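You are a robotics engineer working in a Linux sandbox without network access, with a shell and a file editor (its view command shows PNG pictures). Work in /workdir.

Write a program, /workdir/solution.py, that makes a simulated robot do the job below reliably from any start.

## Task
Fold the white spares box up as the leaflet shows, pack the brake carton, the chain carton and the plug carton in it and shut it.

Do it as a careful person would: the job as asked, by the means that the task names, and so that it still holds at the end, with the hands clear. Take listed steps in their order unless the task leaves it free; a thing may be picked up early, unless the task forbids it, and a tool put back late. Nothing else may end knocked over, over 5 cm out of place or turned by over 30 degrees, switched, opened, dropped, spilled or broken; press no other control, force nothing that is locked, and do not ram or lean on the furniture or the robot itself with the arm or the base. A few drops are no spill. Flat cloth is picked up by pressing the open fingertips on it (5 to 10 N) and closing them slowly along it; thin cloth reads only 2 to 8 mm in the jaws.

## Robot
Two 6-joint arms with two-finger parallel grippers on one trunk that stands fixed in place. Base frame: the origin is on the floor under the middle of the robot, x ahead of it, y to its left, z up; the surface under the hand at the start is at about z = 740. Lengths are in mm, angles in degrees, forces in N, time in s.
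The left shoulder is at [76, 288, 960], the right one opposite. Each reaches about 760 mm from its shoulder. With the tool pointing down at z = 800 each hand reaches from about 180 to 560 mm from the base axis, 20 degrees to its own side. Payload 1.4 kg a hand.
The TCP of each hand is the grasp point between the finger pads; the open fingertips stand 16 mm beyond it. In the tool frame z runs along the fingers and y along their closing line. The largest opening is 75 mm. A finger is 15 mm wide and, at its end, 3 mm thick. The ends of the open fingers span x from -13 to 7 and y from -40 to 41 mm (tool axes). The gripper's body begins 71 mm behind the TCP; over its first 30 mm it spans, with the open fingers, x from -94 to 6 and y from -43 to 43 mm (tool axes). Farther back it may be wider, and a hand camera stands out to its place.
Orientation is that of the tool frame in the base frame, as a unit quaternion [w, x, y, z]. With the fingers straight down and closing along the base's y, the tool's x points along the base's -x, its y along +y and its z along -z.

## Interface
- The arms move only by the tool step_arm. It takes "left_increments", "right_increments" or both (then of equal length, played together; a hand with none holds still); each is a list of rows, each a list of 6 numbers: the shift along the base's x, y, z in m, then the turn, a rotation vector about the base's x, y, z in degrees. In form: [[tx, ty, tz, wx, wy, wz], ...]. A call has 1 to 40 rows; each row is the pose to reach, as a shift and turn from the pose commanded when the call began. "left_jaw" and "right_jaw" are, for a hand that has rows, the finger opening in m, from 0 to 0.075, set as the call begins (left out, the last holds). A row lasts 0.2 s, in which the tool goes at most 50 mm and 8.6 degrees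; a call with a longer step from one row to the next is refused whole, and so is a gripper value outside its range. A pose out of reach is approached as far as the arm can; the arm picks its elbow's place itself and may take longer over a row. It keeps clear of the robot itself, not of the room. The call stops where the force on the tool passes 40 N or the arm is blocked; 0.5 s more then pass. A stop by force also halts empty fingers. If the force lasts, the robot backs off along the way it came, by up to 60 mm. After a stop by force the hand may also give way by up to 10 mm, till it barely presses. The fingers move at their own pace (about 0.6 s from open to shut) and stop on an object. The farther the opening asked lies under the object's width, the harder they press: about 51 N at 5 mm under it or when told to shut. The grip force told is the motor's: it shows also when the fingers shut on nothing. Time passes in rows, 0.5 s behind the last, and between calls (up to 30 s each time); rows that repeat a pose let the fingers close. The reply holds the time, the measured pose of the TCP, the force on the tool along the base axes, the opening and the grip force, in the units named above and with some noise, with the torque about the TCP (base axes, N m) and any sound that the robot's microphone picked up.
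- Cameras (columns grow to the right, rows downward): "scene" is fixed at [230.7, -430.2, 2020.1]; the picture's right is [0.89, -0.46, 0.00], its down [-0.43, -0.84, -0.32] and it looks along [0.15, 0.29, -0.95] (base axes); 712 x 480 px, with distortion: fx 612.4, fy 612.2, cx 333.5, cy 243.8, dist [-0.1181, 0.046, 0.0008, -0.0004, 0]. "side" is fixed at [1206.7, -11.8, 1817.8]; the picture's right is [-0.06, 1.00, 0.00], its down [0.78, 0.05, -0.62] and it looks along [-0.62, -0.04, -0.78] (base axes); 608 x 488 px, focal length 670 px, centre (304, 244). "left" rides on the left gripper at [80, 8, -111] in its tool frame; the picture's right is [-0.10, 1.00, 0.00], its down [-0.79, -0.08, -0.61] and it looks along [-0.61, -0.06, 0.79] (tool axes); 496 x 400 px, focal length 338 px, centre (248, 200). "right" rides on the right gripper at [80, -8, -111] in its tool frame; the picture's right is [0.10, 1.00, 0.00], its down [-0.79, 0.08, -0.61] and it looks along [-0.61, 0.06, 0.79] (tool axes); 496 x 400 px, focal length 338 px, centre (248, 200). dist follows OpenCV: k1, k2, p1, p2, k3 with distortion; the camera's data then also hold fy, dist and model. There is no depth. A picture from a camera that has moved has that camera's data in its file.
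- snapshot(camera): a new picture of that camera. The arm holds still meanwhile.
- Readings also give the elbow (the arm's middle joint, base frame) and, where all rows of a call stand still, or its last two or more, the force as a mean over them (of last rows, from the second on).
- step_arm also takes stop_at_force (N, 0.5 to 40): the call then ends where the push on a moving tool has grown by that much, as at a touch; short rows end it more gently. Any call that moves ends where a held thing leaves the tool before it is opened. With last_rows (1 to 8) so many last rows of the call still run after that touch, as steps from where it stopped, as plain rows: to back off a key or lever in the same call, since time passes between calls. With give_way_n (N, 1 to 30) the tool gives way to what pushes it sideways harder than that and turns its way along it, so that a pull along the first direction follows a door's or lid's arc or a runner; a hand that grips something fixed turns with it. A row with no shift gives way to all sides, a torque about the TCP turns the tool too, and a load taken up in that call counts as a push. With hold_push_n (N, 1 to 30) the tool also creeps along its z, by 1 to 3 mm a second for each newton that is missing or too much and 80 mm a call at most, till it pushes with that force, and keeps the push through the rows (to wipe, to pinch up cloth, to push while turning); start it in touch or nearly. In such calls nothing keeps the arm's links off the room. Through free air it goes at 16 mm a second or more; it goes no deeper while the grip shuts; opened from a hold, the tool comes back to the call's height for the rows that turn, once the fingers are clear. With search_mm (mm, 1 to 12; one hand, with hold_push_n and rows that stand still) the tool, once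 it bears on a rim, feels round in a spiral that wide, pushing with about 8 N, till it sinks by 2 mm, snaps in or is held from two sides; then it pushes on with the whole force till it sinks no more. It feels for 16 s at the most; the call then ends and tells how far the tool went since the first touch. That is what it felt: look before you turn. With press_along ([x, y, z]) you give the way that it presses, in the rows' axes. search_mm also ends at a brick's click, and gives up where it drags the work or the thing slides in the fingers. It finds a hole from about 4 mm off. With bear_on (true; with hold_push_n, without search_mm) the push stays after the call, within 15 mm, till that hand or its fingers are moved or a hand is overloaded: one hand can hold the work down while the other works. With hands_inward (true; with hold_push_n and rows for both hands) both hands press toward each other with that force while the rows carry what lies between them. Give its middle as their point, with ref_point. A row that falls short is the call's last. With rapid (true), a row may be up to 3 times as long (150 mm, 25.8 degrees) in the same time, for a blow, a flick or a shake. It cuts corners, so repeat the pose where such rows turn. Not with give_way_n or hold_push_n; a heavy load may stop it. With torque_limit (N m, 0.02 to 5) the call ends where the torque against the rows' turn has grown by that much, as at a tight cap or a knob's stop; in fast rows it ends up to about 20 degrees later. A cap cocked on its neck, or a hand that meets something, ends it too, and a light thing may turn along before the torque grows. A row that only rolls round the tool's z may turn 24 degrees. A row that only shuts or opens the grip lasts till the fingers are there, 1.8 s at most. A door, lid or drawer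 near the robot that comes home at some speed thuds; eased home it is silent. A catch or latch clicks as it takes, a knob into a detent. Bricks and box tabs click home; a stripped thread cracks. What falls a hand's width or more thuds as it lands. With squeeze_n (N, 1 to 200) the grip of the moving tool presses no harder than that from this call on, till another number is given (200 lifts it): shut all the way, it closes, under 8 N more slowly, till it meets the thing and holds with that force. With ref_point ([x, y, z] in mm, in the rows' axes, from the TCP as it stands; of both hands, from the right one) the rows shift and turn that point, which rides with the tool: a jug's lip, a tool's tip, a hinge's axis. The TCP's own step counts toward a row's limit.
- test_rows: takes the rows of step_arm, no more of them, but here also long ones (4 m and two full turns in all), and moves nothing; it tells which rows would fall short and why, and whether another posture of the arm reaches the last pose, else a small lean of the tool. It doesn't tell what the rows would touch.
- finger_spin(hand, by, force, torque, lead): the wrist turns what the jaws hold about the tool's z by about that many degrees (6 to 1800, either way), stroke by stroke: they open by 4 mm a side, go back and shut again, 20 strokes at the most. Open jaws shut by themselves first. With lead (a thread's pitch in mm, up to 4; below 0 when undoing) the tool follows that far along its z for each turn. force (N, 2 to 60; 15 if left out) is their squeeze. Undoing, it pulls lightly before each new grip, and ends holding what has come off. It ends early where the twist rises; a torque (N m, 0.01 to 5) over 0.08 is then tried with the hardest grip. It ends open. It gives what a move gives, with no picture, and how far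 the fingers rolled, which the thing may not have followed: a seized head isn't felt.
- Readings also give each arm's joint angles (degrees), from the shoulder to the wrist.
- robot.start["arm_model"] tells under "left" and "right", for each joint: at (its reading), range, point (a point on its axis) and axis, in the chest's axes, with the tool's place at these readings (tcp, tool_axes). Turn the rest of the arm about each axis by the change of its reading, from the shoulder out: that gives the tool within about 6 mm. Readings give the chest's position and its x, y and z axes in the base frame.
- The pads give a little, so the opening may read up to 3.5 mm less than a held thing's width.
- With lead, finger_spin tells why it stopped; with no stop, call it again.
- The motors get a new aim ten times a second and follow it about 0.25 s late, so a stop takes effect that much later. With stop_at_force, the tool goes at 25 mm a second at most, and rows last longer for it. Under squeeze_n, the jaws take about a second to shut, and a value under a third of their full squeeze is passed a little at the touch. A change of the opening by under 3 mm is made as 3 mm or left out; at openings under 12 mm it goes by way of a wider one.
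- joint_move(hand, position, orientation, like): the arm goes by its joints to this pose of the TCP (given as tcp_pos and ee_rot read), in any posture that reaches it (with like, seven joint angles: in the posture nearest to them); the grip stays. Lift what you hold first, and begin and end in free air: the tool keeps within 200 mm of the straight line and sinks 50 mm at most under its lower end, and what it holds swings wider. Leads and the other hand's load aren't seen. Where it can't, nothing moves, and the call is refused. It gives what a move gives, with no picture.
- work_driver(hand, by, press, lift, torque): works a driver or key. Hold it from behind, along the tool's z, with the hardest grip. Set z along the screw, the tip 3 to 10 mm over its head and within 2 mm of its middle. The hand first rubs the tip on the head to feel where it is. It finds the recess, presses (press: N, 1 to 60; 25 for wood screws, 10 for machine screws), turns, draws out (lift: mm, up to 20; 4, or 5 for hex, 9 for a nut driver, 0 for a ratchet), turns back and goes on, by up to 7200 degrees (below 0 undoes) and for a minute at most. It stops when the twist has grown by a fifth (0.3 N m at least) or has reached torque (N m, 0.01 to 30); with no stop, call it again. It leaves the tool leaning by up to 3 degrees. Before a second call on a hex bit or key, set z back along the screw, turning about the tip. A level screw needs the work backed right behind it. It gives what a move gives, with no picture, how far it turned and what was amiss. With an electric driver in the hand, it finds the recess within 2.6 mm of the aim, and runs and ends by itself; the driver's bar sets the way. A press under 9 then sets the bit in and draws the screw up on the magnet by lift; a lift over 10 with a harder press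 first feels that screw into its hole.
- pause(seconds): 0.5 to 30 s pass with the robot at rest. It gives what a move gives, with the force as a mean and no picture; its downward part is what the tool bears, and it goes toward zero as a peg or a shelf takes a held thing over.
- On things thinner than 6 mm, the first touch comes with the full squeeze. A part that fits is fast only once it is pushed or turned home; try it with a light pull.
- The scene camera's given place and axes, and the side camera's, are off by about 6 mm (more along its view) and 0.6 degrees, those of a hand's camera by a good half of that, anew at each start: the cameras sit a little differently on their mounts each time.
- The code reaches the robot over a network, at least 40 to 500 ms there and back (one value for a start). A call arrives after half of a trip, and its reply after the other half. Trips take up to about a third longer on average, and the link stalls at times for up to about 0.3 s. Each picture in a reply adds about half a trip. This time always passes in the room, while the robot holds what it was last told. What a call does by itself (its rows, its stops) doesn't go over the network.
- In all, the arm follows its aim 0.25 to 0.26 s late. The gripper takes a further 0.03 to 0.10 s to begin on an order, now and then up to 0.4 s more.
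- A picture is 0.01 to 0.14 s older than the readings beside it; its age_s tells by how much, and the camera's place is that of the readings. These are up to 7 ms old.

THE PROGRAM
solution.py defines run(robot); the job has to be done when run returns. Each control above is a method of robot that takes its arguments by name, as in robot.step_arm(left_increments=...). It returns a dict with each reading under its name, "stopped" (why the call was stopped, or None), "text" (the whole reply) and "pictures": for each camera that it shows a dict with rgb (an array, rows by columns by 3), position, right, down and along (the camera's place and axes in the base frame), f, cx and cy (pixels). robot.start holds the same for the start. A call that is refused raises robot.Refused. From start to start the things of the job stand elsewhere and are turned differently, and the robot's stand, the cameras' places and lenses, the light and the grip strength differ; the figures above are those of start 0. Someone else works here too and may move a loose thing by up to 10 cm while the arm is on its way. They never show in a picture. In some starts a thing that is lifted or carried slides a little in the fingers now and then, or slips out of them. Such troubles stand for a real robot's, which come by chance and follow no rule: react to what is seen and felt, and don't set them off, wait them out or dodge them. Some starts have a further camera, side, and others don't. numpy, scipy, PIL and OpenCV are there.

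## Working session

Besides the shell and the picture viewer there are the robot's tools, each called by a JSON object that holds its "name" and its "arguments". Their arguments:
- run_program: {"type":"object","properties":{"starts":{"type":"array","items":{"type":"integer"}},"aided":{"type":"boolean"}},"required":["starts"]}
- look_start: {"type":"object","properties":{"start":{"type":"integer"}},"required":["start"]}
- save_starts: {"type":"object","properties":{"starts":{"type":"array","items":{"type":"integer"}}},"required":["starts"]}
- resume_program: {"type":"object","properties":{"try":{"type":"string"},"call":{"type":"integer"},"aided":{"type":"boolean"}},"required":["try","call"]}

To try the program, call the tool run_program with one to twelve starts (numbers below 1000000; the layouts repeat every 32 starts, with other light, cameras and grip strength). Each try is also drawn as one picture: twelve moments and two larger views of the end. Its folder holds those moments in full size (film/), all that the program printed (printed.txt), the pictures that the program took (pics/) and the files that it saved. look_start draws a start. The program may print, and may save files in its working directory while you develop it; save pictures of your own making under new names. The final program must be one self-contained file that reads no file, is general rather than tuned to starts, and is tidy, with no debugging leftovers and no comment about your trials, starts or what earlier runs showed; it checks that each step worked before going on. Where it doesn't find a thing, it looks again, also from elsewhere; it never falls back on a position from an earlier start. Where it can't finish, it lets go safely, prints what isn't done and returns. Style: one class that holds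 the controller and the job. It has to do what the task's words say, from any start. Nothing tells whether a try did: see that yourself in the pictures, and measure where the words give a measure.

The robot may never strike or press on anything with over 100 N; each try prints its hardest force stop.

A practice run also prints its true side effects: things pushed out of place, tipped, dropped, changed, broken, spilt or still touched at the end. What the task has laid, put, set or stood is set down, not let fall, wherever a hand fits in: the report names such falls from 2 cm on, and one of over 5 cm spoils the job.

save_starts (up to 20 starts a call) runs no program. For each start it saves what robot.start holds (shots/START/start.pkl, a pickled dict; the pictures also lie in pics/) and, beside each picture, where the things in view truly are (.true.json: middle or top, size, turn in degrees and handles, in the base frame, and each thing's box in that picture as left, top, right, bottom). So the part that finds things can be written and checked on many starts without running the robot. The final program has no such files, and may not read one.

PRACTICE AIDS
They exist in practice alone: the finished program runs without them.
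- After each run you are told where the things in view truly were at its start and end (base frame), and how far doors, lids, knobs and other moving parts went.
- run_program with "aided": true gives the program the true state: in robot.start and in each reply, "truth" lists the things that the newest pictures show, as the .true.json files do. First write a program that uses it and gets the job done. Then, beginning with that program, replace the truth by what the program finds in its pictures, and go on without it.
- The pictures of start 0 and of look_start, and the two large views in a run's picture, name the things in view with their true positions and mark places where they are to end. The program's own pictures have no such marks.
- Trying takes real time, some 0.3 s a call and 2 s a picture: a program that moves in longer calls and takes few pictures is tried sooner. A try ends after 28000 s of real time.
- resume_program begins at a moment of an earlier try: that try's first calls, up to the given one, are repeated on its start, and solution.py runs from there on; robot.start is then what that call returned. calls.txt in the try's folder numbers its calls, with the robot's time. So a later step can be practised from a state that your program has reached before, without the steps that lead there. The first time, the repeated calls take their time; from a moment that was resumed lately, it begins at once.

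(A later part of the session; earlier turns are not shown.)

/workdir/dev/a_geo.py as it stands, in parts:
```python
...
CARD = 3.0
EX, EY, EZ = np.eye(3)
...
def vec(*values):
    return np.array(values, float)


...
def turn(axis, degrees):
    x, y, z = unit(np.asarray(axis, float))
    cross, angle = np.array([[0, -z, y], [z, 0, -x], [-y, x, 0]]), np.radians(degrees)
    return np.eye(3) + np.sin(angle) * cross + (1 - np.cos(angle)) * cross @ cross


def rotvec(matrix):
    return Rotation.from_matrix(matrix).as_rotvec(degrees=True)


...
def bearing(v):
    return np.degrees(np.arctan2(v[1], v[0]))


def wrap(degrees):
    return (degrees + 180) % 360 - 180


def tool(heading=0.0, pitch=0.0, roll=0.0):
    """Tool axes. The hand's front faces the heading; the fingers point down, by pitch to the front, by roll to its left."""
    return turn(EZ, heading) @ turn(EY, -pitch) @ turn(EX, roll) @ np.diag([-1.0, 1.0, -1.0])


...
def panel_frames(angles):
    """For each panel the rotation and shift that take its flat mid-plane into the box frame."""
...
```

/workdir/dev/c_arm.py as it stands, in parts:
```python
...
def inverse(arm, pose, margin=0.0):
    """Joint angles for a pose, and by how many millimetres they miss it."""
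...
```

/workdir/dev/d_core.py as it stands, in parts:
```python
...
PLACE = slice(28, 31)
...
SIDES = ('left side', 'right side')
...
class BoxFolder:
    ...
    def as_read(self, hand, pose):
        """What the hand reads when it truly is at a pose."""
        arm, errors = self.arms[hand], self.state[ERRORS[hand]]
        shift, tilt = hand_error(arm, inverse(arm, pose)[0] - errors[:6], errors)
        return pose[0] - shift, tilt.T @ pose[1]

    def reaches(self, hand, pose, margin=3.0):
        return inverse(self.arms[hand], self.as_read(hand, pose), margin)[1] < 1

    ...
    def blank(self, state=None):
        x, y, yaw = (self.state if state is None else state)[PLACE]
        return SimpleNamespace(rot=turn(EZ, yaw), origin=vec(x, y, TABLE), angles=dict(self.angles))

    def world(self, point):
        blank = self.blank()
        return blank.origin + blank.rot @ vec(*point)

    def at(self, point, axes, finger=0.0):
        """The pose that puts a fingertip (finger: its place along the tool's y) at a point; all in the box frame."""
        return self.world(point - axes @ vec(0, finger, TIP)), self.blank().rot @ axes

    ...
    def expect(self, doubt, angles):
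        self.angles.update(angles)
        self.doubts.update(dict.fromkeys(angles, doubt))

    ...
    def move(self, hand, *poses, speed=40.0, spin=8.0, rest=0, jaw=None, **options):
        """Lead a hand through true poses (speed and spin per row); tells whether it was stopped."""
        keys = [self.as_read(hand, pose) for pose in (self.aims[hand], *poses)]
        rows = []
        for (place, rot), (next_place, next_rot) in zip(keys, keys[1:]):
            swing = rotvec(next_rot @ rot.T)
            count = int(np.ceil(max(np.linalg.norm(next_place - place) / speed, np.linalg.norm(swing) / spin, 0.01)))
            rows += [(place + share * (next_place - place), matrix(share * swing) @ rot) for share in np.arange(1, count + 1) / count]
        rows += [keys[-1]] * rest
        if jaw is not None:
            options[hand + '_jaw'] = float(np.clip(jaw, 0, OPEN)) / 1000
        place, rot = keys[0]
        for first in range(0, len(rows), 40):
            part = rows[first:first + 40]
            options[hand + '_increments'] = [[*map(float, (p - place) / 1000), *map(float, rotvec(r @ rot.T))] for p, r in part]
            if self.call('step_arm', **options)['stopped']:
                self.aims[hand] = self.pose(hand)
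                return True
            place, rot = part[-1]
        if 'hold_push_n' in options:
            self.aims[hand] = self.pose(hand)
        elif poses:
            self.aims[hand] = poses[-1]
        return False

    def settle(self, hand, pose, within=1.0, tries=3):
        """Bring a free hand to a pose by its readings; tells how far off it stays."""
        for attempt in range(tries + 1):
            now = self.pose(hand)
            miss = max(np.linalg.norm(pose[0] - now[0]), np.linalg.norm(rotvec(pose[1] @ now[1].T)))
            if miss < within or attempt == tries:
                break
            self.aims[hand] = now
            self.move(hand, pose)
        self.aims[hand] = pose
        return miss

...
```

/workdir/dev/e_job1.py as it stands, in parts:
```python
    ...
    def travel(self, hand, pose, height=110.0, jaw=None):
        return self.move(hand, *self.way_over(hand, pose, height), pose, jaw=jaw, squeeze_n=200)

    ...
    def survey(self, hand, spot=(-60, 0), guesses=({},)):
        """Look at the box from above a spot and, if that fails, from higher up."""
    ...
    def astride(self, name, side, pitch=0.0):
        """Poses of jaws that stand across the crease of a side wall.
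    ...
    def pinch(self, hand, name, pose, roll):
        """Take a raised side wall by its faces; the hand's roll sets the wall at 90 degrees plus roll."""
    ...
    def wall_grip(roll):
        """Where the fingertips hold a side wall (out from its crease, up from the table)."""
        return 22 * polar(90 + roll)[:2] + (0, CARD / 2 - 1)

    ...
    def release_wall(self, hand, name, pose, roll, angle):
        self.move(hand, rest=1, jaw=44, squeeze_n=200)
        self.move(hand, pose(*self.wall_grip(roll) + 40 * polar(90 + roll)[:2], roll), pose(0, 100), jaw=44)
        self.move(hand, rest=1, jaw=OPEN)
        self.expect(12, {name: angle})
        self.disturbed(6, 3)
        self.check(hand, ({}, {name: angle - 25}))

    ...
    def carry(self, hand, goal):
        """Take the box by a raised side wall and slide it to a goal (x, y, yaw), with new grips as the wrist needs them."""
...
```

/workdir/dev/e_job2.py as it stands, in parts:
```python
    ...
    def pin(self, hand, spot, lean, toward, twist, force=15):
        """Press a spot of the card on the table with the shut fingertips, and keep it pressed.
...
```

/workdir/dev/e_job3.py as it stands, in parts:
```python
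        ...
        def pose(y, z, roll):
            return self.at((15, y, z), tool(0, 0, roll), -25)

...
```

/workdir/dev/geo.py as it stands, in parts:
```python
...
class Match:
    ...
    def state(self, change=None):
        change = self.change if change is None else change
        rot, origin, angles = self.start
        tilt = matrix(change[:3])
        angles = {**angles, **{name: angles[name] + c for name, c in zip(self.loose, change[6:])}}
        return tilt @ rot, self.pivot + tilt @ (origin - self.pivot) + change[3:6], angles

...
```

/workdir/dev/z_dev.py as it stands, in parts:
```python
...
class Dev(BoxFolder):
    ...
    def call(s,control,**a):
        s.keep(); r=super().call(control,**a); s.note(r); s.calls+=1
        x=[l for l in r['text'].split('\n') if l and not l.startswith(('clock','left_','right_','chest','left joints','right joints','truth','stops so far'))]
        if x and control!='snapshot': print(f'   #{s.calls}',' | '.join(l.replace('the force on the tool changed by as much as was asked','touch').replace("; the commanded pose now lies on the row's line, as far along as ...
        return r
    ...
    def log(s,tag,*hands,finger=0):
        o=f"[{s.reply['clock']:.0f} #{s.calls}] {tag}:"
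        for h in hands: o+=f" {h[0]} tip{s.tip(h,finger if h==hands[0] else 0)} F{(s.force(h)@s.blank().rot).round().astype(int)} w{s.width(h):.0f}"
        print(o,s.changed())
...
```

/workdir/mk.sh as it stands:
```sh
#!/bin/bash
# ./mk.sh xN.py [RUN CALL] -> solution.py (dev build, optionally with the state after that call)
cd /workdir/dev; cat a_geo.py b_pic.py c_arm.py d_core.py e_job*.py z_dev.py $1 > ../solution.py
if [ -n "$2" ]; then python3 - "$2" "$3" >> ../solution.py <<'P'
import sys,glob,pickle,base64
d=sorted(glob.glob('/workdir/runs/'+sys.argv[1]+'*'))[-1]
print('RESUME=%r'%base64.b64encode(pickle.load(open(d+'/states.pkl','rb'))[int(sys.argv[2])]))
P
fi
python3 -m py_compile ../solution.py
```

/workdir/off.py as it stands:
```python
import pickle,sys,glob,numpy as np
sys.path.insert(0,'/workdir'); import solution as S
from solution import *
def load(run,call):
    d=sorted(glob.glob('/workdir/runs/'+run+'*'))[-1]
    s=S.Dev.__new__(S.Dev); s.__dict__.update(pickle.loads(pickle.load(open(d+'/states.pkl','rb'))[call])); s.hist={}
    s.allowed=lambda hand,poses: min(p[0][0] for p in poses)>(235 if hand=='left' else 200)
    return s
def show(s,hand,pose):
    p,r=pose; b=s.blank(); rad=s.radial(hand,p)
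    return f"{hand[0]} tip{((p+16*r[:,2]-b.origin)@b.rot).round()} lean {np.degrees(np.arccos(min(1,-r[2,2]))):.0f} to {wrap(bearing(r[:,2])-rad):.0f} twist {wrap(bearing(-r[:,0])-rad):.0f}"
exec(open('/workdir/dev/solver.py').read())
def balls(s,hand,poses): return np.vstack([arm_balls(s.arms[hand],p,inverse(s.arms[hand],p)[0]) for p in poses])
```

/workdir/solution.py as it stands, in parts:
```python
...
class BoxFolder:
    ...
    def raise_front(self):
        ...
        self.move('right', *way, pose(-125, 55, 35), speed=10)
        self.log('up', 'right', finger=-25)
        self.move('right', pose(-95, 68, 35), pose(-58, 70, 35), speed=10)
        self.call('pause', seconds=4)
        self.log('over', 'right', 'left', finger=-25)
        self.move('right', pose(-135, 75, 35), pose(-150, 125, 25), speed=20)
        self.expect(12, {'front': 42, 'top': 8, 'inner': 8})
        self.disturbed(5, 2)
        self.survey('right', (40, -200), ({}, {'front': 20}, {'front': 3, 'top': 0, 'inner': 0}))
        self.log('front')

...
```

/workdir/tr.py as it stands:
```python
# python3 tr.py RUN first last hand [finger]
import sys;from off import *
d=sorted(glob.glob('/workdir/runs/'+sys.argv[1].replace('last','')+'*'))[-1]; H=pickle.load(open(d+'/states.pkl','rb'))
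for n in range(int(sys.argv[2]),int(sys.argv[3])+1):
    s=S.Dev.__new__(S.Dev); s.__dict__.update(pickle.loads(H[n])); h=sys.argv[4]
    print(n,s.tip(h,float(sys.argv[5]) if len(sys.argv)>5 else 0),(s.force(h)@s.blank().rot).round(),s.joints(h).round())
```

{"name": "resume_program", "arguments": {"try": "034_start4", "call": 268, "aided": true}}

```text
start 4: the program ran to its end; ended at 463 s after 17 calls; force stops 0; side effects: spares box is still touched; picture: runs/035_start4/film.png
truly, at the start (base frame, mm): white spares box middle [410.0, 186.0, 741.0], turned -98.0 degrees; brake carton middle [234.0, -101.0, 762.0], turned -72.0 degrees; white spares box inside top [412.0, 186.0, 743.0], turned -98.0 degrees; chain carton middle [316.0, -80.0, 761.0], turned -82.0 degrees; plug carton middle [399.0, -60.0, 763.0], turned -73.0 degrees; spares board middle [311.0, -82.0, 746.0], turned -76.0 degrees; white spares box front wall middle [310.0, 201.0, 741.0], turned to -0.0 degrees (shut 90.0, open 0.0); white spares box right front ear middle [291.0, 82.0, 741.0], turned to -0.0 degrees (shut 90.0, open 0.0); white spares box wall top middle [283.0, 205.0, 741.0], turned to -0.0 degrees (shut 90.0, open 0.0); white spares box inner wall middle [257.0, 208.0, 741.0], turned to -0.0 degrees (shut 90.0, open 0.0); white spares box right side middle [393.0, 67.0, 741.0], turned to 0.0 degrees (shut 90.0, open 0.0); white spares box left front ear middle [326.0, 320.0, 741.0], turned to -0.0 degrees (shut 90.0, open 0.0); white spares box left side middle [427.0, 305.0, 741.0], turned to 0.0 degrees (shut 90.0, open 0.0); white spares box back wall middle [510.0, 171.0, 741.0], turned to -0.0 degrees (shut 90.0, open 0.0); white spares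 box right back ear middle [492.0, 52.0, 741.0], turned to 0.0 degrees (shut 90.0, open 0.0); white spares box left back ear middle [527.0, 291.0, 741.0], turned to 0.0 degrees (shut 90.0, open 0.0)
truly, at the end (base frame, mm): white spares box middle [405.0, 250.0, 741.0], turned -25.0 degrees; brake carton middle [234.0, -101.0, 762.0], turned -72.0 degrees; white spares box inside top [405.0, 252.0, 743.0], turned -25.0 degrees; chain carton middle [316.0, -81.0, 761.0], turned -82.0 degrees; plug carton middle [399.0, -60.0, 763.0], turned -73.0 degrees; white spares box back wall middle [448.0, 341.0, 741.0], turned to 0.1 degrees (shut 90.0, open 0.0); white spares box left side middle [312.0, 294.0, 765.0], turned to 75.0 degrees (shut 90.0, open 0.0); white spares box left back ear middle [355.0, 385.0, 764.0], turned to -0.9 degrees (shut 90.0, open 0.0); white spares box left front ear middle [303.0, 211.0, 772.0], turned to 78.3 degrees (shut 90.0, open 0.0); white spares box right side middle [497.0, 206.0, 765.0], turned to 75.5 degrees (shut 90.0, open 0.0); white spares box front wall middle [361.0, 159.0, 742.0], turned to 0.2 degrees (shut 90.0, open 0.0); white spares box right back ear middle [541.0, 296.0, 765.0], turned to -1.0 degrees (shut 90.0, open 0.0); white spares box right front ear middle [438.0, 146.0, 772.0], turned to 77.7 degrees (shut 90.0, open 0.0); white spares box lid middle [489.0, 427.0, 742.0], turned to -0.1 degrees (shut 90.0, open 0.0); white spares box wall top middle [350.0, 135.0, 742.0], turned to 0.3 degrees (shut 90.0, open 0.0); white spares box inner wall middle [338.0, 110.0, 742.0], turned to 0.4 degrees (shut 90.0, open 0.0)
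truly, parts that move: white spares box front wall turns from 90 (shut) to 0 (open) degrees: -0 at the start, -0 to 4.2 on the way, 0.2 at the end; white spares box right front ear turns from 90 (shut) to 0 (open) degrees: -0 at the start, -1 to 134.8 on the way, 77.7 at the end; white spares box wall top turns from 90 (shut) to 0 (open) degrees: -0 at the start, -0.3 to 1.9 on the way, 0.3 at the end; white spares box inner wall turns from 90 (shut) to 0 (open) degrees: -0 at the start, -0 to 1.4 on the way, 0.4 at the end; white spares box right side turns from 90 (shut) to 0 (open) degrees: 0 at the start, 0 to 81.3 on the way, 75.5 at the end; white spares box left front ear turns from 90 (shut) to 0 (open) degrees: -0 at the start, -0 to 78.5 on the way, 78.3 at the end; white spares box left side turns from 90 (shut) to 0 (open) degrees: 0 at the start, 0 to 75.1 on the way, 75 at the end; white spares box back wall turns from 90 (shut) to 0 (open) degrees: -0 at the start, -0 to 0.1 on the way, 0.1 at the end
   #270 look r 142/0.94 moved[-0.3 -1.  -0.2] 
[442 #275] touch: r tip[  14.6 -181.1   -2.3] F[-1 -5  7] w50 
[444 #276] pushed: r tip[  12.9 -179.6   -2.3] F[ -1 -12   7] w50 
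[446 #277] lift: r tip[  13.9 -175.    10.6] F[ 0 -2 -2] w50 fw=4 wt=2 iw=1
[448 #278] lift: r tip[  15.8 -153.9   38.5] F[0 0 1] w50 fw=0 wt=0 iw=0
[450 #279] lift: r tip[  16.  -138.7   59.9] F[-2 -8  0] w50 
[451 #280] up: r tip[  14.7 -126.3   48.5] F[ 2  6 -2] w50  box(405, 250, -25, 0)
[458 #282] over: r tip[ 13.6 -57.3  67.7] F[-1 -5  1] w50 l tip[-26.6  31.    3.6] F[ 0  1 15] w0 
   #285 look r 144/0.95 moved[-1.1  1.   0.3] fw=3±3(0) wt=8±12(0) iw=-1±9(0)
[463 #285] front:
```

```bash
cd /workdir
cat > /tmp/q.py <<'E'
sys_path=__import__('sys').path.insert(0,'/workdir')
from off import *
s=load('034',261)
def tipped(pose,a):
    piv=s.world((0,-76.5,0)); R=turn(s.blank().rot@EX,a); return piv+R@(pose[0]-piv),R@pose[1]
for place in ((400,258,-25),(400,240,-45),(370,220,-60)):
  s.state[PLACE]=place
  for name in SIDES:
    for side in (1,-1):
      o=[]
      for pitch in (-30,-20,0,20,35):
        p=s.astride(name,side,pitch)(*s.wall_grip(-12),-12); best=-1
        for a in range(0,95,10):
            if not s.reaches('left',tipped(p,a)): break
            best=a
        o.append(best)
      print(place,name,side,round(wrap(bearing(-p[1][:,0])-place[2])),o)
E
python3 /tmp/q.py; sed -n 258,263p runs/034_start4/calls.txt
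```

```text
(400, 258, -25) left side 1 98 [80, 70, 50, 40, 20]
(400, 258, -25) left side -1 -98 [50, 60, 80, -1, -1]
(400, 258, -25) right side 1 -82 [20, 20, 30, -1, -1]
(400, 258, -25) right side -1 82 [-1, -1, 30, 20, 20]
(400, 240, -45) left side 1 98 [90, 90, 70, 30, 20]
(400, 240, -45) left side -1 -98 [50, -1, -1, -1, -1]
(400, 240, -45) right side 1 -82 [40, 50, 60, -1, -1]
(400, 240, -45) right side -1 82 [-1, -1, 60, 40, 30]
(370, 220, -60) left side 1 98 [70, 60, 40, 20, 10]
(370, 220, -60) left side -1 -98 [-1, -1, -1, -1, -1]
(370, 220, -60) right side 1 -82 [50, 60, 70, -1, -1]
(370, 220, -60) right side -1 82 [-1, -1, 60, 50, 40]
258 410.6 s snapshot
259 413.3 s step_arm
260 414.5 s step_arm
261 419.5 s step_arm
262 421.7 s step_arm
263 421.7 s snapshot
```

```bash
cd /workdir && cat > dev/e_job3.py <<'E'
    # ------------------------------------------------------------ the front wall

    def card(self, name, point, **angles):
        """Where a point of a panel (flat place, height over its mid-plane) is in the box frame."""
        rot, shift = panel_frames({**self.angles, **angles})[name]
        return rot @ vec(*point) + shift

    def swung(self, pose, point, axis, angle):
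        """A pose turned about a line of the box frame."""
        pivot, swing = self.world(point), turn(self.blank().rot @ axis, angle)
        return pivot + swing @ (pose[0] - pivot), swing @ pose[1]

    def crease_front(self):
        """Take the box by its left wall and tip it forward, so that the table bends the front wall up."""
        pose, roll = self.astride('left side', 1, -22), self.angles['left side'] - 90
        if self.pinch('left', 'left side', pose, roll):
            way = [self.swung(pose(*self.wall_grip(roll), roll), (0, -76.5, 1), EX, angle) for angle in range(0, 86, 5)]
            while len(way) > 1 and not self.allowed('left', way):
                way.pop()
            self.move('left', *way, spin=5)
            self.settle('left', way[-1], within=2, tries=1)
            self.call('pause', seconds=4)
            self.log(f'tipped {5 * len(way) - 5}', 'left')
            self.move('left', *way[::-1], spin=5)
            self.log('back', 'left')
            self.expect(15, {'front': 35})
        self.release_wall('left', 'left side', pose, roll, self.angles['left side'])
        self.survey('left', (-60, -110), ({}, {'front': 10}))
        self.log('front')

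    def roll_front(self):
        """Roll the front wall's inner half over the ears with one finger while the other backs the wall, then pinch both together."""
        def pose(y, z, roll, finger):
            return self.at((15, y, z), turn(EX, roll) @ tool(180, 20), -finger)

        _, y, z = self.card('inner', (15, -178, -CARD / 2))
        start = pose(y - 12, z - 16, 20, 5)
        self.travel('right', start, height=100, jaw=10)
        self.settle('right', start, within=2)
        self.log('start', 'right', finger=-5)
        self.move('right', pose(-112, 62, 25, 5), pose(-85, 68, 30, 5), speed=10)
        self.log('up', 'right', finger=-5)
        self.move('right', pose(-85, 68, 30, 25), rest=1, jaw=50)
        self.move('right', pose(-65, 70, 30, 25), pose(-50, 64, 30, 25), pose(-43, 52, 30, 25), speed=6)
        self.log('over', 'right', finger=-25)
        self.move('right', pose(-45, 50, 27, 17), rest=1, jaw=34)
        self.log('backed', 'right', finger=-17)
        self.move('right', pose(-44, 38, 15, 17), pose(-44, 27, 5, 17), speed=4, spin=3)
        self.log('down', 'right', finger=-17)
        self.move('right', pose(-64, 22, 0, 9), rest=1, jaw=18, speed=4)
        self.log('near', 'right', finger=-9)
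        self.move('right', pose(-73.5, 20, 0, 0), rest=3, jaw=0)
        self.log('pinched', 'right')
        self.move('right', rest=1, jaw=30)
        self.log('open', 'right')
        self.move('right', pose(-73.5, 90, 0, 0))
        self.log('out', 'right')

E
cat > dev/x2.py <<'E'
def job(s):
    s.survey('left')
    s.crease_front()
    s.carry('left',vec(370,220,-60))
    s.survey('left',(-60,-80))
    s.pin('left',(-30,40),20,-115,0)
    s.survey('right',(40,-170))
    s.roll_front()
E
./mk.sh x2.py 034 261
```

```text
(no output)
```

{"name": "resume_program", "arguments": {"try": "034_start4", "call": 261, "aided": true}}

```text
start 4: the program ran to its end; ended at 430 s after 8 calls; force stops 0; side effects: spares box left side is still touched; picture: runs/036_start4/film.png
truly, at the start (base frame, mm): white spares box middle [410.0, 186.0, 741.0], turned -98.0 degrees; brake carton middle [234.0, -101.0, 762.0], turned -72.0 degrees; white spares box inside top [412.0, 186.0, 743.0], turned -98.0 degrees; chain carton middle [316.0, -80.0, 761.0], turned -82.0 degrees; plug carton middle [399.0, -60.0, 763.0], turned -73.0 degrees; spares board middle [311.0, -82.0, 746.0], turned -76.0 degrees; white spares box front wall middle [310.0, 201.0, 741.0], turned to -0.0 degrees (shut 90.0, open 0.0); white spares box right front ear middle [291.0, 82.0, 741.0], turned to -0.0 degrees (shut 90.0, open 0.0); white spares box wall top middle [283.0, 205.0, 741.0], turned to -0.0 degrees (shut 90.0, open 0.0); white spares box inner wall middle [257.0, 208.0, 741.0], turned to -0.0 degrees (shut 90.0, open 0.0); white spares box right side middle [393.0, 67.0, 741.0], turned to 0.0 degrees (shut 90.0, open 0.0); white spares box left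 front ear middle [326.0, 320.0, 741.0], turned to -0.0 degrees (shut 90.0, open 0.0); white spares box left side middle [427.0, 305.0, 741.0], turned to 0.0 degrees (shut 90.0, open 0.0); white spares box back wall middle [510.0, 171.0, 741.0], turned to -0.0 degrees (shut 90.0, open 0.0); white spares box right back ear middle [492.0, 52.0, 741.0], turned to 0.0 degrees (shut 90.0, open 0.0); white spares box left back ear middle [527.0, 291.0, 741.0], turned to 0.0 degrees (shut 90.0, open 0.0)
truly, at the end (base frame, mm): white spares box middle [405.0, 250.0, 742.0], turned -25.0 degrees; brake carton middle [234.0, -101.0, 762.0], turned -72.0 degrees; white spares box inside top [406.0, 252.0, 743.0], turned -25.0 degrees; chain carton middle [316.0, -81.0, 761.0], turned -82.0 degrees; plug carton middle [399.0, -60.0, 763.0], turned -73.0 degrees; white spares box left side middle [312.0, 294.0, 765.0], turned to 74.2 degrees (shut 90.0, open 0.0); white spares box left front ear middle [303.0, 211.0, 772.0], turned to 78.3 degrees (shut 90.0, open 0.0); white spares box left back ear middle [355.0, 385.0, 764.0], turned to -0.9 degrees (shut 90.0, open 0.0); white spares box back wall middle [448.0, 341.0, 741.0], turned to 0.0 degrees (shut 90.0, open 0.0); white spares box front wall middle [362.0, 159.0, 742.0], turned to 0.1 degrees (shut 90.0, open 0.0); white spares box wall top middle [351.0, 134.0, 742.0], turned to -0.1 degrees (shut 90.0, open 0.0); white spares box left lid wing middle [391.0, 478.0, 742.0], turned to 0.1 degrees (shut 90.0, open 0.0); white spares box inner wall middle [339.0, 110.0, 742.0], turned to -0.0 degrees (shut 90.0, open 0.0); white spares box right front ear middle [439.0, 146.0, 772.0], turned to 77.7 degrees (shut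 90.0, open 0.0); white spares box right side middle [498.0, 206.0, 765.0], turned to 75.5 degrees (shut 90.0, open 0.0); white spares box lid middle [489.0, 428.0, 742.0], turned to -0.0 degrees (shut 90.0, open 0.0)
truly, parts that move: white spares box front wall turns from 90 (shut) to 0 (open) degrees: -0 at the start, -0 to 0.1 on the way, 0.1 at the end; white spares box right front ear turns from 90 (shut) to 0 (open) degrees: -0 at the start, -1 to 134.8 on the way, 77.7 at the end; white spares box wall top turns from 90 (shut) to 0 (open) degrees: -0 at the start, -0.3 to -0 on the way, -0.1 at the end; white spares box inner wall turns from 90 (shut) to 0 (open) degrees: -0 at the start, -0 to 0.3 on the way, -0 at the end; white spares box right side turns from 90 (shut) to 0 (open) degrees: 0 at the start, 0 to 81.3 on the way, 75.5 at the end; white spares box left front ear turns from 90 (shut) to 0 (open) degrees: -0 at the start, -0 to 78.5 on the way, 78.3 at the end; white spares box left side turns from 90 (shut) to 0 (open) degrees: 0 at the start, 0 to 75.1 on the way, 74.2 at the end; white spares box back wall turns from 90 (shut) to 0 (open) degrees: -0 at the start, -0 to -0 on the way, 0 at the end
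   #263 look l 144/0.94 moved[-2.8 -3.8  0.4] 
[430 #269] pinched: l tip[-103.6    0.3   26. ] F[2 3 0] w2 ls=74 box(405, 250, -25, 0)
Traceback (most recent call last):
  File "solution.py", line 1058, in run
    try: job(s)
         ~~~^^^
  File "solution.py", line 1063, in job
    s.crease_front()
    ~~~~~~~~~~~~~~^^
  File "solution.py", line 959, in crease_front
    while len(way) > 1 and not self.allowed('left', way):
                               ^^^^^^^^^^^^
AttributeError: 'Dev' object has no attribute 'allowed'
```

```bash
cd /workdir && python3 - <<'E'
p='/workdir/dev/d_core.py'; s=open(p).read()
s=s.replace('''    def settle(self''','''    def allowed(self, hand, poses):
        """Whether the robot would lead a hand through these poses."""
        (place, rot), *keys = (self.as_read(hand, pose) for pose in (self.aims[hand], *poses))
        rows = [[*map(float, (p - place) / 1000), *map(float, rotvec(r @ rot.T))] for p, r in keys]
        return 'short' not in self.call('test_rows', **{hand + '_increments': rows})['text']

    def settle(self''')
open(p,'w').write(s)
p='/workdir/dev/z_dev.py'; s=open(p).read()
s=s.replace("control!='snapshot'","control not in('snapshot','test_rows')")
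open(p,'w').write(s)
E
./mk.sh x2.py 034 261
```

```text
(no output)
```

{"name": "resume_program", "arguments": {"try": "034_start4", "call": 261, "aided": true}}

```text
start 4: the program ran to its end; ended at 514 s after 56 calls; force stops 2, the hardest at 64 N; side effects: spares box is still touched; picture: runs/037_start4/film.png
truly, at the start (base frame, mm): white spares box middle [410.0, 186.0, 741.0], turned -98.0 degrees; brake carton middle [234.0, -101.0, 762.0], turned -72.0 degrees; white spares box inside top [412.0, 186.0, 743.0], turned -98.0 degrees; chain carton middle [316.0, -80.0, 761.0], turned -82.0 degrees; plug carton middle [399.0, -60.0, 763.0], turned -73.0 degrees; spares board middle [311.0, -82.0, 746.0], turned -76.0 degrees; white spares box front wall middle [310.0, 201.0, 741.0], turned to -0.0 degrees (shut 90.0, open 0.0); white spares box right front ear middle [291.0, 82.0, 741.0], turned to -0.0 degrees (shut 90.0, open 0.0); white spares box wall top middle [283.0, 205.0, 741.0], turned to -0.0 degrees (shut 90.0, open 0.0); white spares box inner wall middle [257.0, 208.0, 741.0], turned to -0.0 degrees (shut 90.0, open 0.0); white spares box right side middle [393.0, 67.0, 741.0], turned to 0.0 degrees (shut 90.0, open 0.0); white spares box left front ear middle [326.0, 320.0, 741.0], turned to -0.0 degrees (shut 90.0, open 0.0); white spares box left side middle [427.0, 305.0, 741.0], turned to 0.0 degrees (shut 90.0, open 0.0); white spares box back wall middle [510.0, 171.0, 741.0], turned to -0.0 degrees (shut 90.0, open 0.0); white spares box right back ear middle [492.0, 52.0, 741.0], turned to 0.0 degrees (shut 90.0, open 0.0); white spares box left back ear middle [527.0, 291.0, 741.0], turned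 to 0.0 degrees (shut 90.0, open 0.0)
truly, at the end (base frame, mm): white spares box middle [374.0, 207.0, 741.0], turned -58.0 degrees; brake carton middle [234.0, -101.0, 762.0], turned -72.0 degrees; white spares box inside top [376.0, 208.0, 743.0], turned -58.0 degrees; chain carton middle [316.0, -81.0, 761.0], turned -82.0 degrees; plug carton middle [399.0, -60.0, 763.0], turned -73.0 degrees; white spares box back wall middle [460.0, 260.0, 741.0], turned to 0.1 degrees (shut 90.0, open 0.0); white spares box left side middle [320.0, 293.0, 765.0], turned to 76.1 degrees (shut 90.0, open 0.0); white spares box left back ear middle [405.0, 347.0, 765.0], turned to -0.1 degrees (shut 90.0, open 0.0); white spares box right front ear middle [347.0, 100.0, 772.0], turned to 76.8 degrees (shut 90.0, open 0.0); white spares box wall top middle [270.0, 141.0, 764.0], turned to 1.0 degrees (shut 90.0, open 0.0); white spares box inner wall middle [250.0, 129.0, 776.0], turned to 1.1 degrees (shut 90.0, open 0.0); white spares box front wall middle [291.0, 154.0, 752.0], turned to 25.7 degrees (shut 90.0, open 0.0); white spares box left front ear middle [267.0, 228.0, 772.0], turned to 77.4 degrees (shut 90.0, open 0.0); white spares box right side middle [429.0, 119.0, 765.0], turned to 73.9 degrees (shut 90.0, open 0.0); white spares box right back ear middle [514.0, 173.0, 764.0], turned to -0.6 degrees (shut 90.0, open 0.0); white spares box lid middle [541.0, 311.0, 742.0], turned to -0.1 degrees (shut 90.0, open 0.0)
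truly, parts that move: white spares box front wall turns from 90 (shut) to 0 (open) degrees: -0 at the start, -0 to 57.6 on the way, 25.7 at the end; white spares box right front ear turns from 90 (shut) to 0 (open) degrees: -0 at the start, -0 to 77.9 on the way, 76.8 at the end; white spares box wall top turns from 90 (shut) to 0 (open) degrees: -0 at the start, -0.1 to 4.9 on the way, 1 at the end; white spares box inner wall turns from 90 (shut) to 0 (open) degrees: -0 at the start, -0 to 4.2 on the way, 1.1 at the end; white spares box right side turns from 90 (shut) to 0 (open) degrees: 0 at the start, 0 to 75.5 on the way, 73.9 at the end; white spares box left front ear turns from 90 (shut) to 0 (open) degrees: -0 at the start, -0 to 78.3 on the way, 77.4 at the end; white spares box left side turns from 90 (shut) to 0 (open) degrees: 0 at the start, 0 to 82 on the way, 76.1 at the end; white spares box back wall turns from 90 (shut) to 0 (open) degrees: -0 at the start, -1.3 to 4.6 on the way, 0.1 at the end
   #263 look l 144/0.94 moved[-2.8 -3.5  0.5] 
[430 #269] pinched: l tip[-102.9   -0.3   25.7] F[0 0 1] w2 ls=74 box(406, 251, -25, 0)
   #272 stopped in row 29 (left hand): the force on the tool passed its limit at 64 N (the readings are from after the stop) (ha
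   #273 left hand SHORT: row 2 (row 2: the arm would meet the robot's body; short by 5.0 mm and 6.0 degrees) | stopped in row 2 (left hand): the force on the tool passed its limit at 44 N (the readings are from after the stop) (han
[442 #274] tipped 80: l tip[-95.7 -69.1  91.9] F[-2  2  5] w2 fw=55 rfe=77 wt=5 iw=4 rs=74 lfe=78 bw=-1 box(391, 201, -28, 65)
[450 #275] back: l tip[-99.1   3.4  34.6] F[-1 -3  9] w2 fw=27 wt=1 iw=1 ls=70 bw=5 lid=1 box(412, 247, -26, 6)
   #279 look l 99/0.91 moved[ 5.2 -3.2  0.2] ls=70±3(70) fw=35±15(26)
   #281 look l 181/0.96 moved[-0.4  0.1 -0.2] fw=28±3(26)
[457 #281] front: fw=26 bw=0 lid=-0 box(412, 247, -26, 0)
[467 #287] pinched: l tip[-103.7   -0.3   25.2] F[1 2 3] w2 ls=80 box(409, 249, -25, 0)
[474 #291] carried 6/6 [370. 220. -60.]: l tip[-94.2  -1.9  24.2] F[ 2 -1 16] w2  box(376, 206, -58, 0)
   #295 look l 67/0.99 moved[ 3.8 -5.7  1.4] ls=76±3(76)
   #297 look l 200/0.94 moved[0.6 0.1 0.1] 
   #301 stopped in row 5 (left hand): touch
[488 #302] pinned: l tip[-30.1  40.2   2.3] F[-2 -1 15] w0 ls=76 box(375, 207, -58, 0)
   #304 look r 157/0.91 moved[ 1.2 -2.1  0. ] 
   #305 right hand SHORT: row 11 (row 11: the arm would meet the robot's body; short by 25.0 mm and 0.0 degrees)
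   #306 right hand SHORT: row 2 (row 2: the arm would meet the robot's body; short by 24.0 mm and 0.0 degrees)
   #307 right hand SHORT: row 1 (row 1: the arm would meet the robot's body; short by 23.0 mm and 1.0 degrees)
   #308 right hand SHORT: row 1 (row 1: the arm would meet the robot's body; short by 25.0 mm and 1.0 degrees)
[499 #308] start: r tip[  15.8 -180.6   54.9] F[1 0 2] w10 
[502 #309] up: r tip[ 15.7 -89.3  92.6] F[ 3 -4  1] w10 
[505 #311] over: r tip[ 17.7 -45.9  77.6] F[ 0 -1  2] w50 
[506 #312] backed: r tip[ 16.9 -45.4  76.3] F[ 3 -5  1] w34 
[509 #313] down: r tip[ 15.5 -43.1  51.7] F[  3 -10   0] w34 
[510 #314] near: r tip[ 16.1 -63.5  46.6] F[ 2 -7  0] w18 
[512 #315] pinched: r tip[ 16.1 -72.5  44.5] F[ 2 -4  1] w0  box(374, 207, -58, 0)
[513 #316] open: r tip[ 16.  -72.6  44.6] F[ 2 -7  0] w30 
[514 #317] out: r tip[ 15.8 -74.9 110.9] F[ 2 -5 -2] w30
```

```bash
cd /workdir && sed -n 270,274p runs/037_start4/calls.txt | cut -c1-400; ls runs/037_start4/ runs/037_start4/pics | head -40 | tr '\n' ' '; python3 - <<'E'
import pickle
H=pickle.load(open('/workdir/runs/037_start4/states.pkl','rb'))
for n in (272,305):
    r=pickle.loads(H[n])['reply']; print([l for l in r['text'].split('\n') if not l.startswith(('right_','chest','right j','truth'))] if n==272 else [l for l in r['text'].split('\n') if 'short' in l], r['stopped'])
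E
```

```text
270 430.1 s test_rows
271 430.3 s test_rows
272 437.0 s step_arm
273 438.0 s step_arm
274 442.5 s pause
runs/037_start4/: calls.txt film film.png look263.png look279.png look281.png look295.png look297.png look304.png pics printed.txt solution.py states.pkl view263.pkl view279.pkl view281.pkl view295.pkl view297.pkl view304.pkl  runs/037_start4/pics: 313_left.json 313_left.png 330_left.json 330_left.png 332_left.json 332_left.png 347_left.json 347_left.png 349_left.json 349_left.png 357_right.json 357_right.png ['clock: 437.0', 'left_tcp_pos: [283.9, 236.6, 830.2]', 'left_ee_rot: [0.337, -0.422, 0.833, 0.118]', 'left_contact_force: [1.5, 1.1, 3.7]', 'left_ft_torque: [-0.89, 0.53, -0.13]', 'left_width: 2.0', 'left_gripper_force: 52.7', 'left_joint angles: [35.0, -3.7, 0.0, 148.9, 27.1, 131.2, 85.8]', 'left_elbow: [61.8, 298.1, 1222.9]', "left joints allow a turn about the tool's z of: [0.0, -30.0]", 'stops so far: 1, the hardest at 64 N', "stopped in row 29 (left hand): the force on the tool passed its limit at 64 N (the readings are from after the stop) (hand on the robot's body); the commanded pose is now the measured one"] stopped in row 29 (left hand): the force on the tool passed its limit at 64 N (the readings are from after the stop) (hand on the robot's body); the commanded pose is now the measured one
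["right hand out of reach, approached as far as the arm can: row 11 (row 11: the arm would meet the robot's body; short by 25.0 mm and 0.0 degrees)"] None
```

View /workdir/runs/037_start4/film.png

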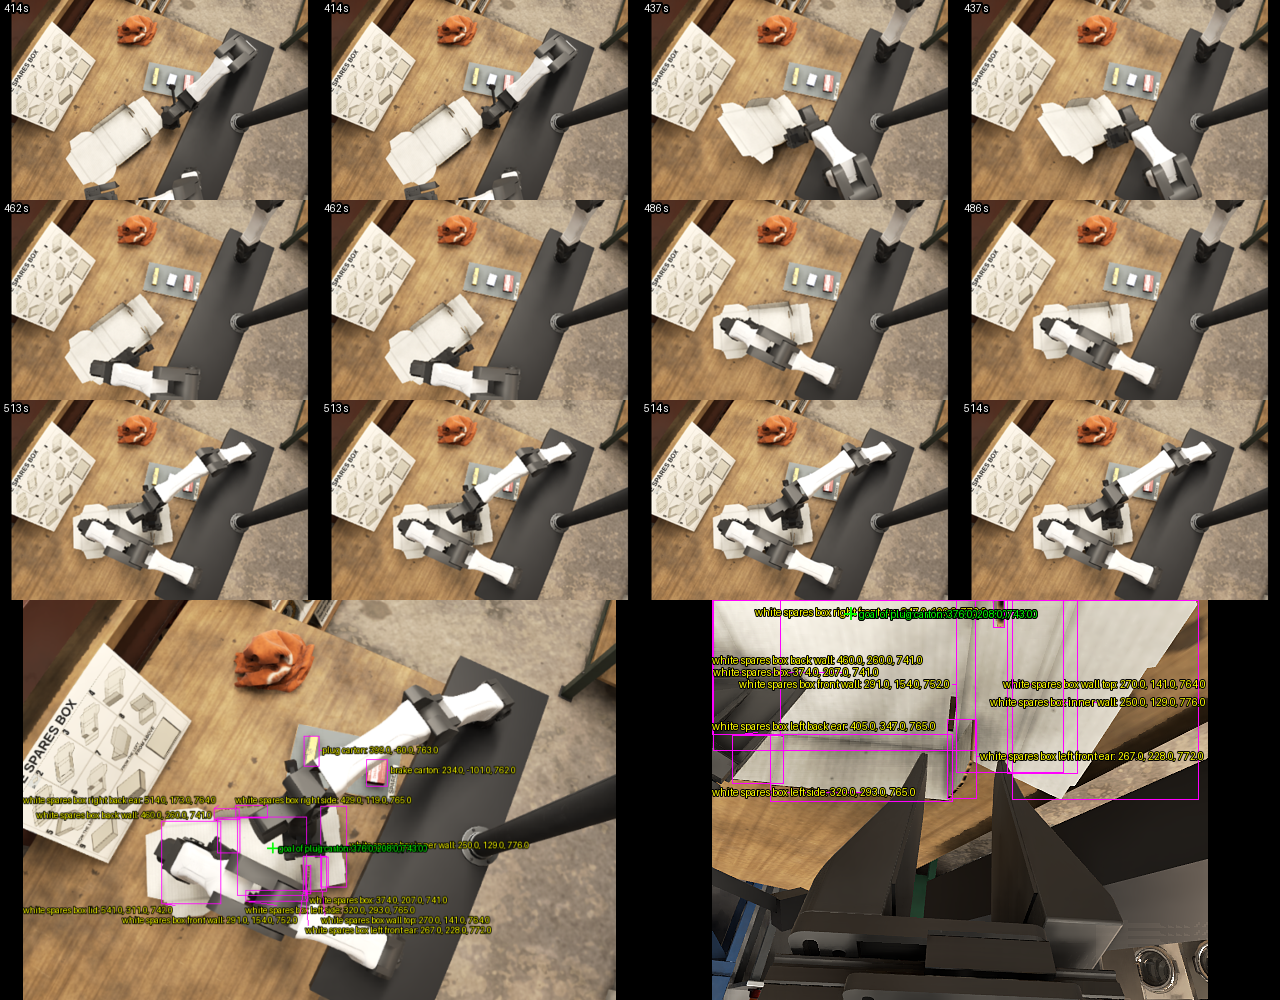

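```bash
cd /workdir
cat > /tmp/q.py <<'E'
sys_path=__import__('sys').path.insert(0,'/workdir')
from off import *
s=load('034',261)
def J(h,p):
    j,m=inverse(s.arms[h],s.as_read(h,p),3); return j.round().astype(int).tolist() if m<1 else None
for place in ((400,258,-25),(410,250,-40)):
  s.state[PLACE]=place
  for name,side,pitch,along in (('left side',1,-22,0),('left side',1,-22,35),('left side',-1,10,35),('right side',1,0,0),('right side',1,-20,-20),('right side',-1,0,0)):
        p=s.astride(name,side,pitch)(*s.wall_grip(-12),-12); p=(p[0]+s.blank().rot@EY*along,p[1])
        print(place[2],name,side,pitch,along,[J('left',s.swung(p,(0,-76.5,0),EX,a)) for a in (0,45,55)])
for place in ((380,200,-40),(375,195,-35),(385,205,-45)):
  s.state[PLACE]=place
  print(place,[J('right',s.at((35,y,z),tool(0,0,r))) for y,z,r in ((-190,15,20),(-73,50,30),(-70,20,10),(-73,20,5),(-73,20,0),(-73,70,8))])
E
python3 /tmp/q.py
```

```text
-25 left side 1 -22 0 [[-22, 33, 124, 37, 65, 44], [12, -4, 148, 24, 108, 73], [24, -4, 148, 27, 121, 83]]
-25 left side 1 -22 35 [[-26, 37, 116, 43, 66, 39], [6, -8, 144, 29, 106, 67], [19, -10, 145, 33, 119, 76]]
-25 left side -1 10 35 [None, [36, 4, 151, 23, 125, -82], [45, 13, 147, 30, 135, -70]]
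-25 right side 1 0 0 [[17, 64, 55, 78, 91, -93], None, None]
-25 right side 1 -20 -20 [[26, 64, 62, 72, 109, -84], None, None]
-25 right side -1 0 0 [[7, 71, 41, 84, 92, 77], None, None]
-40 left side 1 -22 0 [[-20, 42, 107, 50, 68, 30], [4, -3, 148, 17, 100, 50], [14, -9, 154, 14, 112, 56]]
-40 left side 1 -22 35 [[-22, 47, 97, 56, 68, 28], [-1, -4, 142, 24, 98, 45], [9, -12, 149, 21, 110, 51]]
-40 left side -1 10 35 [None, [25, -4, 161, 5, 118, -112], [36, 0, 163, 2, 132, -103]]
-40 right side 1 0 0 [[21, 62, 60, 75, 93, -103], [40, 61, 71, 70, 133, -74], [43, 67, 66, 77, 141, -64]]
-40 right side 1 -20 -20 [[30, 57, 75, 61, 111, -95], [44, 76, 60, 82, 150, -57], None]
-40 right side -1 0 0 [None, [32, 53, 70, 71, 135, 96], [37, 56, 69, 77, 143, 106]]
(380, 200, -40) [[49, 27, 129, 1, 88, 91], [49, 36, 107, 3, 87, 92], [49, 53, 76, 38, 88, 92], [49, 57, 66, 48, 88, 92], [49, 63, 54, 59, 88, 92], [49, 50, 69, 50, 88, 92]]
(375, 195, -35) [[45, 27, 128, 1, 85, 83], [47, 36, 106, 4, 84, 86], [48, 53, 75, 38, 87, 86], [48, 57, 66, 48, 87, 86], [48, 63, 53, 59, 88, 86], [48, 50, 69, 50, 87, 86]]
(385, 205, -45) [[52, 27, 128, 1, 91, 100], [51, 36, 106, 4, 91, 98], [50, 53, 75, 38, 89, 98], [50, 57, 66, 48, 88, 98], [50, 64, 53, 60, 88, 97], [50, 50, 69, 50, 89, 98]]
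```

```bash
cd /workdir && python3 - <<'E'
p='/workdir/dev/d_core.py'; s=open(p).read()
s=s.replace('''            if self.call('step_arm', **options)['stopped']:
''','''            reply = self.call('step_arm', **options)
            if reply['stopped'] or f'row {len(part)}' in reply['text'] and 'out of reach' in reply['text']:
''')
s=s.replace("if reply['stopped'] or f'row {len(part)}' in reply['text'] and 'out of reach' in reply['text']:","if reply['stopped'] or 'out of reach' in reply['text']:")
open(p,'w').write(s)
p='/workdir/dev/e_job3.py'; s=open(p).read()
s=s.replace("by its left wall","by its right wall").replace("self.astride('left side', 1, -22), self.angles['left side'] - 90","self.astride('right side', 1), self.angles['right side'] - 90").replace("'left side'","'right side'")
s=s.replace("range(0, 86, 5)","range(0, 57, 4)").replace("tipped {5 * len(way) - 5}","tipped {4 * len(way) - 4}").replace("{'front': 35}","{'front': 20}").replace("{'front': 10}","{'front': 5}")
s=s.replace("self.at((15, y, z), turn(EX, roll) @ tool(180, 20), -finger)","self.at((30, y, z), tool(0, 0, roll), finger)").replace("finger=-","finger=")
s=s.replace("pose(y - 12, z - 16, 20, 5)","pose(y - 10, max(z - 16, 5), 12, 5)")
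s=s.replace("self.move('right', pose(-112, 62, 25, 5), pose(-85, 68, 30, 5), speed=10)","self.move('right', pose(y + 15, max(z - 12, 8), 25, 5), pose(-135, 42, 28, 5), pose(-110, 60, 30, 5), pose(-85, 68, 30, 5), speed=8)")
open(p,'w').write(s)
E
cat > dev/x2.py <<'E'
def job(s):
    s.survey('left')
    s.carry('left',vec(405,255,-38))
    s.crease_front()
    s.carry('left',vec(380,200,-40))
    s.survey('left',(-60,-80))
    s.pin('left',(-30,40),20,-125,0)
    s.survey('right',(40,-170))
    s.roll_front()
E
./mk.sh x2.py 034 261
```

```text
(no output)
```

{"name": "resume_program", "arguments": {"try": "034_start4", "call": 261, "aided": true}}

```text
start 4: the program ran to its end; ended at 522 s after 66 calls; force stops 0; side effects: spares box is still touched; spares box inner is still touched; picture: runs/038_start4/film.png
truly, at the start (base frame, mm): white spares box middle [410.0, 186.0, 741.0], turned -98.0 degrees; brake carton middle [234.0, -101.0, 762.0], turned -72.0 degrees; white spares box inside top [412.0, 186.0, 743.0], turned -98.0 degrees; chain carton middle [316.0, -80.0, 761.0], turned -82.0 degrees; plug carton middle [399.0, -60.0, 763.0], turned -73.0 degrees; spares board middle [311.0, -82.0, 746.0], turned -76.0 degrees; white spares box front wall middle [310.0, 201.0, 741.0], turned to -0.0 degrees (shut 90.0, open 0.0); white spares box right front ear middle [291.0, 82.0, 741.0], turned to -0.0 degrees (shut 90.0, open 0.0); white spares box wall top middle [283.0, 205.0, 741.0], turned to -0.0 degrees (shut 90.0, open 0.0); white spares box inner wall middle [257.0, 208.0, 741.0], turned to -0.0 degrees (shut 90.0, open 0.0); white spares box right side middle [393.0, 67.0, 741.0], turned to 0.0 degrees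 (shut 90.0, open 0.0); white spares box left front ear middle [326.0, 320.0, 741.0], turned to -0.0 degrees (shut 90.0, open 0.0); white spares box left side middle [427.0, 305.0, 741.0], turned to 0.0 degrees (shut 90.0, open 0.0); white spares box back wall middle [510.0, 171.0, 741.0], turned to -0.0 degrees (shut 90.0, open 0.0); white spares box right back ear middle [492.0, 52.0, 741.0], turned to 0.0 degrees (shut 90.0, open 0.0); white spares box left back ear middle [527.0, 291.0, 741.0], turned to 0.0 degrees (shut 90.0, open 0.0)
truly, at the end (base frame, mm): white spares box middle [392.0, 222.0, 741.0], turned -30.0 degrees; brake carton middle [234.0, -101.0, 762.0], turned -72.0 degrees; white spares box inside top [393.0, 223.0, 743.0], turned -30.0 degrees; chain carton middle [316.0, -81.0, 761.0], turned -82.0 degrees; plug carton middle [399.0, -60.0, 763.0], turned -73.0 degrees; white spares box inner wall middle [350.0, 150.0, 817.0], turned to -26.7 degrees (shut 90.0, open 0.0); white spares box back wall middle [443.0, 309.0, 741.0], turned to 0.2 degrees (shut 90.0, open 0.0); white spares box wall top middle [356.0, 158.0, 793.0], turned to -3.2 degrees (shut 90.0, open 0.0); white spares box front wall middle [355.0, 157.0, 766.0], turned to 93.9 degrees (shut 90.0, open 0.0); white spares box left side middle [300.0, 275.0, 764.0], turned to 66.8 degrees (shut 90.0, open 0.0); white spares box right front ear middle [427.0, 123.0, 775.0], turned to 99.6 degrees (shut 90.0, open 0.0); white spares box left back ear middle [350.0, 362.0, 763.0], turned to -0.8 degrees (shut 90.0, open 0.0); white spares box left front ear middle [289.0, 202.0, 775.0], turned to 99.4 degrees (shut 90.0, open 0.0); white spares box right side middle [484.0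, 169.0, 764.0], turned to 67.2 degrees (shut 90.0, open 0.0); white spares box right back ear middle [534.0, 256.0, 763.0], turned to -1.0 degrees (shut 90.0, open 0.0); white spares box lid middle [490.0, 392.0, 742.0], turned to -0.2 degrees (shut 90.0, open 0.0)
truly, parts that move: white spares box front wall turns from 90 (shut) to 0 (open) degrees: -0 at the start, -0 to 102.1 on the way, 93.9 at the end; white spares box right front ear turns from 90 (shut) to 0 (open) degrees: -0 at the start, -0 to 136.5 on the way, 99.6 at the end; white spares box wall top turns from 90 (shut) to 0 (open) degrees: -0 at the start, -22.8 to 1 on the way, -3.2 at the end; white spares box inner wall turns from 90 (shut) to 0 (open) degrees: -0 at the start, -106.2 to 0.7 on the way, -26.7 at the end; white spares box right side turns from 90 (shut) to 0 (open) degrees: 0 at the start, 0 to 75.7 on the way, 67.2 at the end; white spares box left front ear turns from 90 (shut) to 0 (open) degrees: -0 at the start, -0 to 134.1 on the way, 99.4 at the end; white spares box left side turns from 90 (shut) to 0 (open) degrees: 0 at the start, 0 to 81.7 on the way, 66.8 at the end; white spares box back wall turns from 90 (shut) to 0 (open) degrees: -0 at the start, -1.2 to 0.2 on the way, 0.2 at the end
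   #263 look l 143/0.93 moved[-2.8 -3.8  0.4] 
[430 #268] pinched: l tip[-102.3   -0.9   24.1] F[2 2 5] w2 ls=81 box(404, 252, -25, 0)
[434 #272] carried 2/2 [405. 255. -38.]: l tip[-98.8  -4.9  23.9] F[ 2  1 11] w2  box(403, 243, -37, 0)
   #276 look l 82/0.98 moved[-1.5 -5.   0.8] ls=79±3(80)
   #277 left hand SHORT: row 25 (row 25: joint 4 at its end (1 is at the shoulder); short by 2.0 mm and 4.0 degrees)
[448 #281] pinched: l tip[102.    0.2  23.4] F[-9 -3  1] w2  box(401, 244, -37, 0)
[456 #285] tipped 52: l tip[101.8 -46.6  74.8] F[1 0 3] w2 fw=52 rfe=77 wt=1 ls=79 bw=-1 box(384, 220, -37, 52)
[460 #286] back: l tip[101.    0.6  22. ] F[-2  0  5] w2 fw=26 bw=-0 box(401, 246, -36, 0)
   #290 look l 113/0.93 moved[-0.8  2.1  0.8] fw=28±3(26)
   #292 look l 166/0.94 moved[-0.5  0.5 -0.1] 
[467 #292] front: 
[477 #299] pinched: l tip[-101.2   -1.3   23.7] F[1 3 5] w2 ls=81 box(401, 247, -36, 0)
[481 #302] carried 3/3 [380. 200. -40.]: l tip[-97.2  -1.7  23.1] F[1 0 6] w2  box(383, 193, -38, 0)
   #306 look l 73/0.99 moved[ 2.8 -0.7  1. ] 
   #308 look l 188/0.87 moved[ 0.6 -0.3  0.1] 
   #312 stopped in row 5 (left hand): touch
[496 #313] pinned: l tip[-28.   41.5   3.2] F[-1 -1 15] w0 ls=80
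   #315 look r 105/0.95 moved[-0.2 -0.3 -0.1] 
[506 #318] start: r tip[  30.9 -176.4   29.1] F[ 0 -3  2] w10 
[510 #319] up: r tip[  34.6 -150.4   38.1] F[  5 -23  10] w9 fw=33 box(386, 202, -36, 0)
[513 #321] over: r tip[ 35.4 -81.8  24.8] F[  1 -14   3] w49 fw=96 rfe=113 wt=-23 iw=-86 rs=73 lfe=119 ls=75 box(392, 222, -30, 0)
[514 #322] backed: r tip[ 34.8 -81.6  27.5] F[  2 -13   2] w33 fw=98 rfe=119 wt=-20 rs=72 lfe=124 ls=73
[517 #323] down: r tip[ 34.  -83.2  18.2] F[  1 -17   0] w33 fw=102 rfe=136 iw=-103 rs=69 lfe=134 ls=68
[518 #324] near: r tip[ 34.5 -88.   18. ] F[ 1 -7  1] w18 fw=98 rfe=117 iw=-100 rs=68 lfe=115
[520 #325] pinched: r tip[ 35.1 -92.6  16.1] F[1 0 1] w0 fw=91 rfe=92 iw=-96 lfe=92
[520 #326] open: r tip[  34.6 -101.6   15.1] F[ 1 -3  0] w30 fw=98 rfe=112 iw=-106 lfe=111 ls=67
[522 #327] out: r tip[ 31.8 -80.5  85.3] F[ 1 -4 -2] w30 fw=94 rfe=100 wt=-3 iw=-27 rs=67 lfe=100
```

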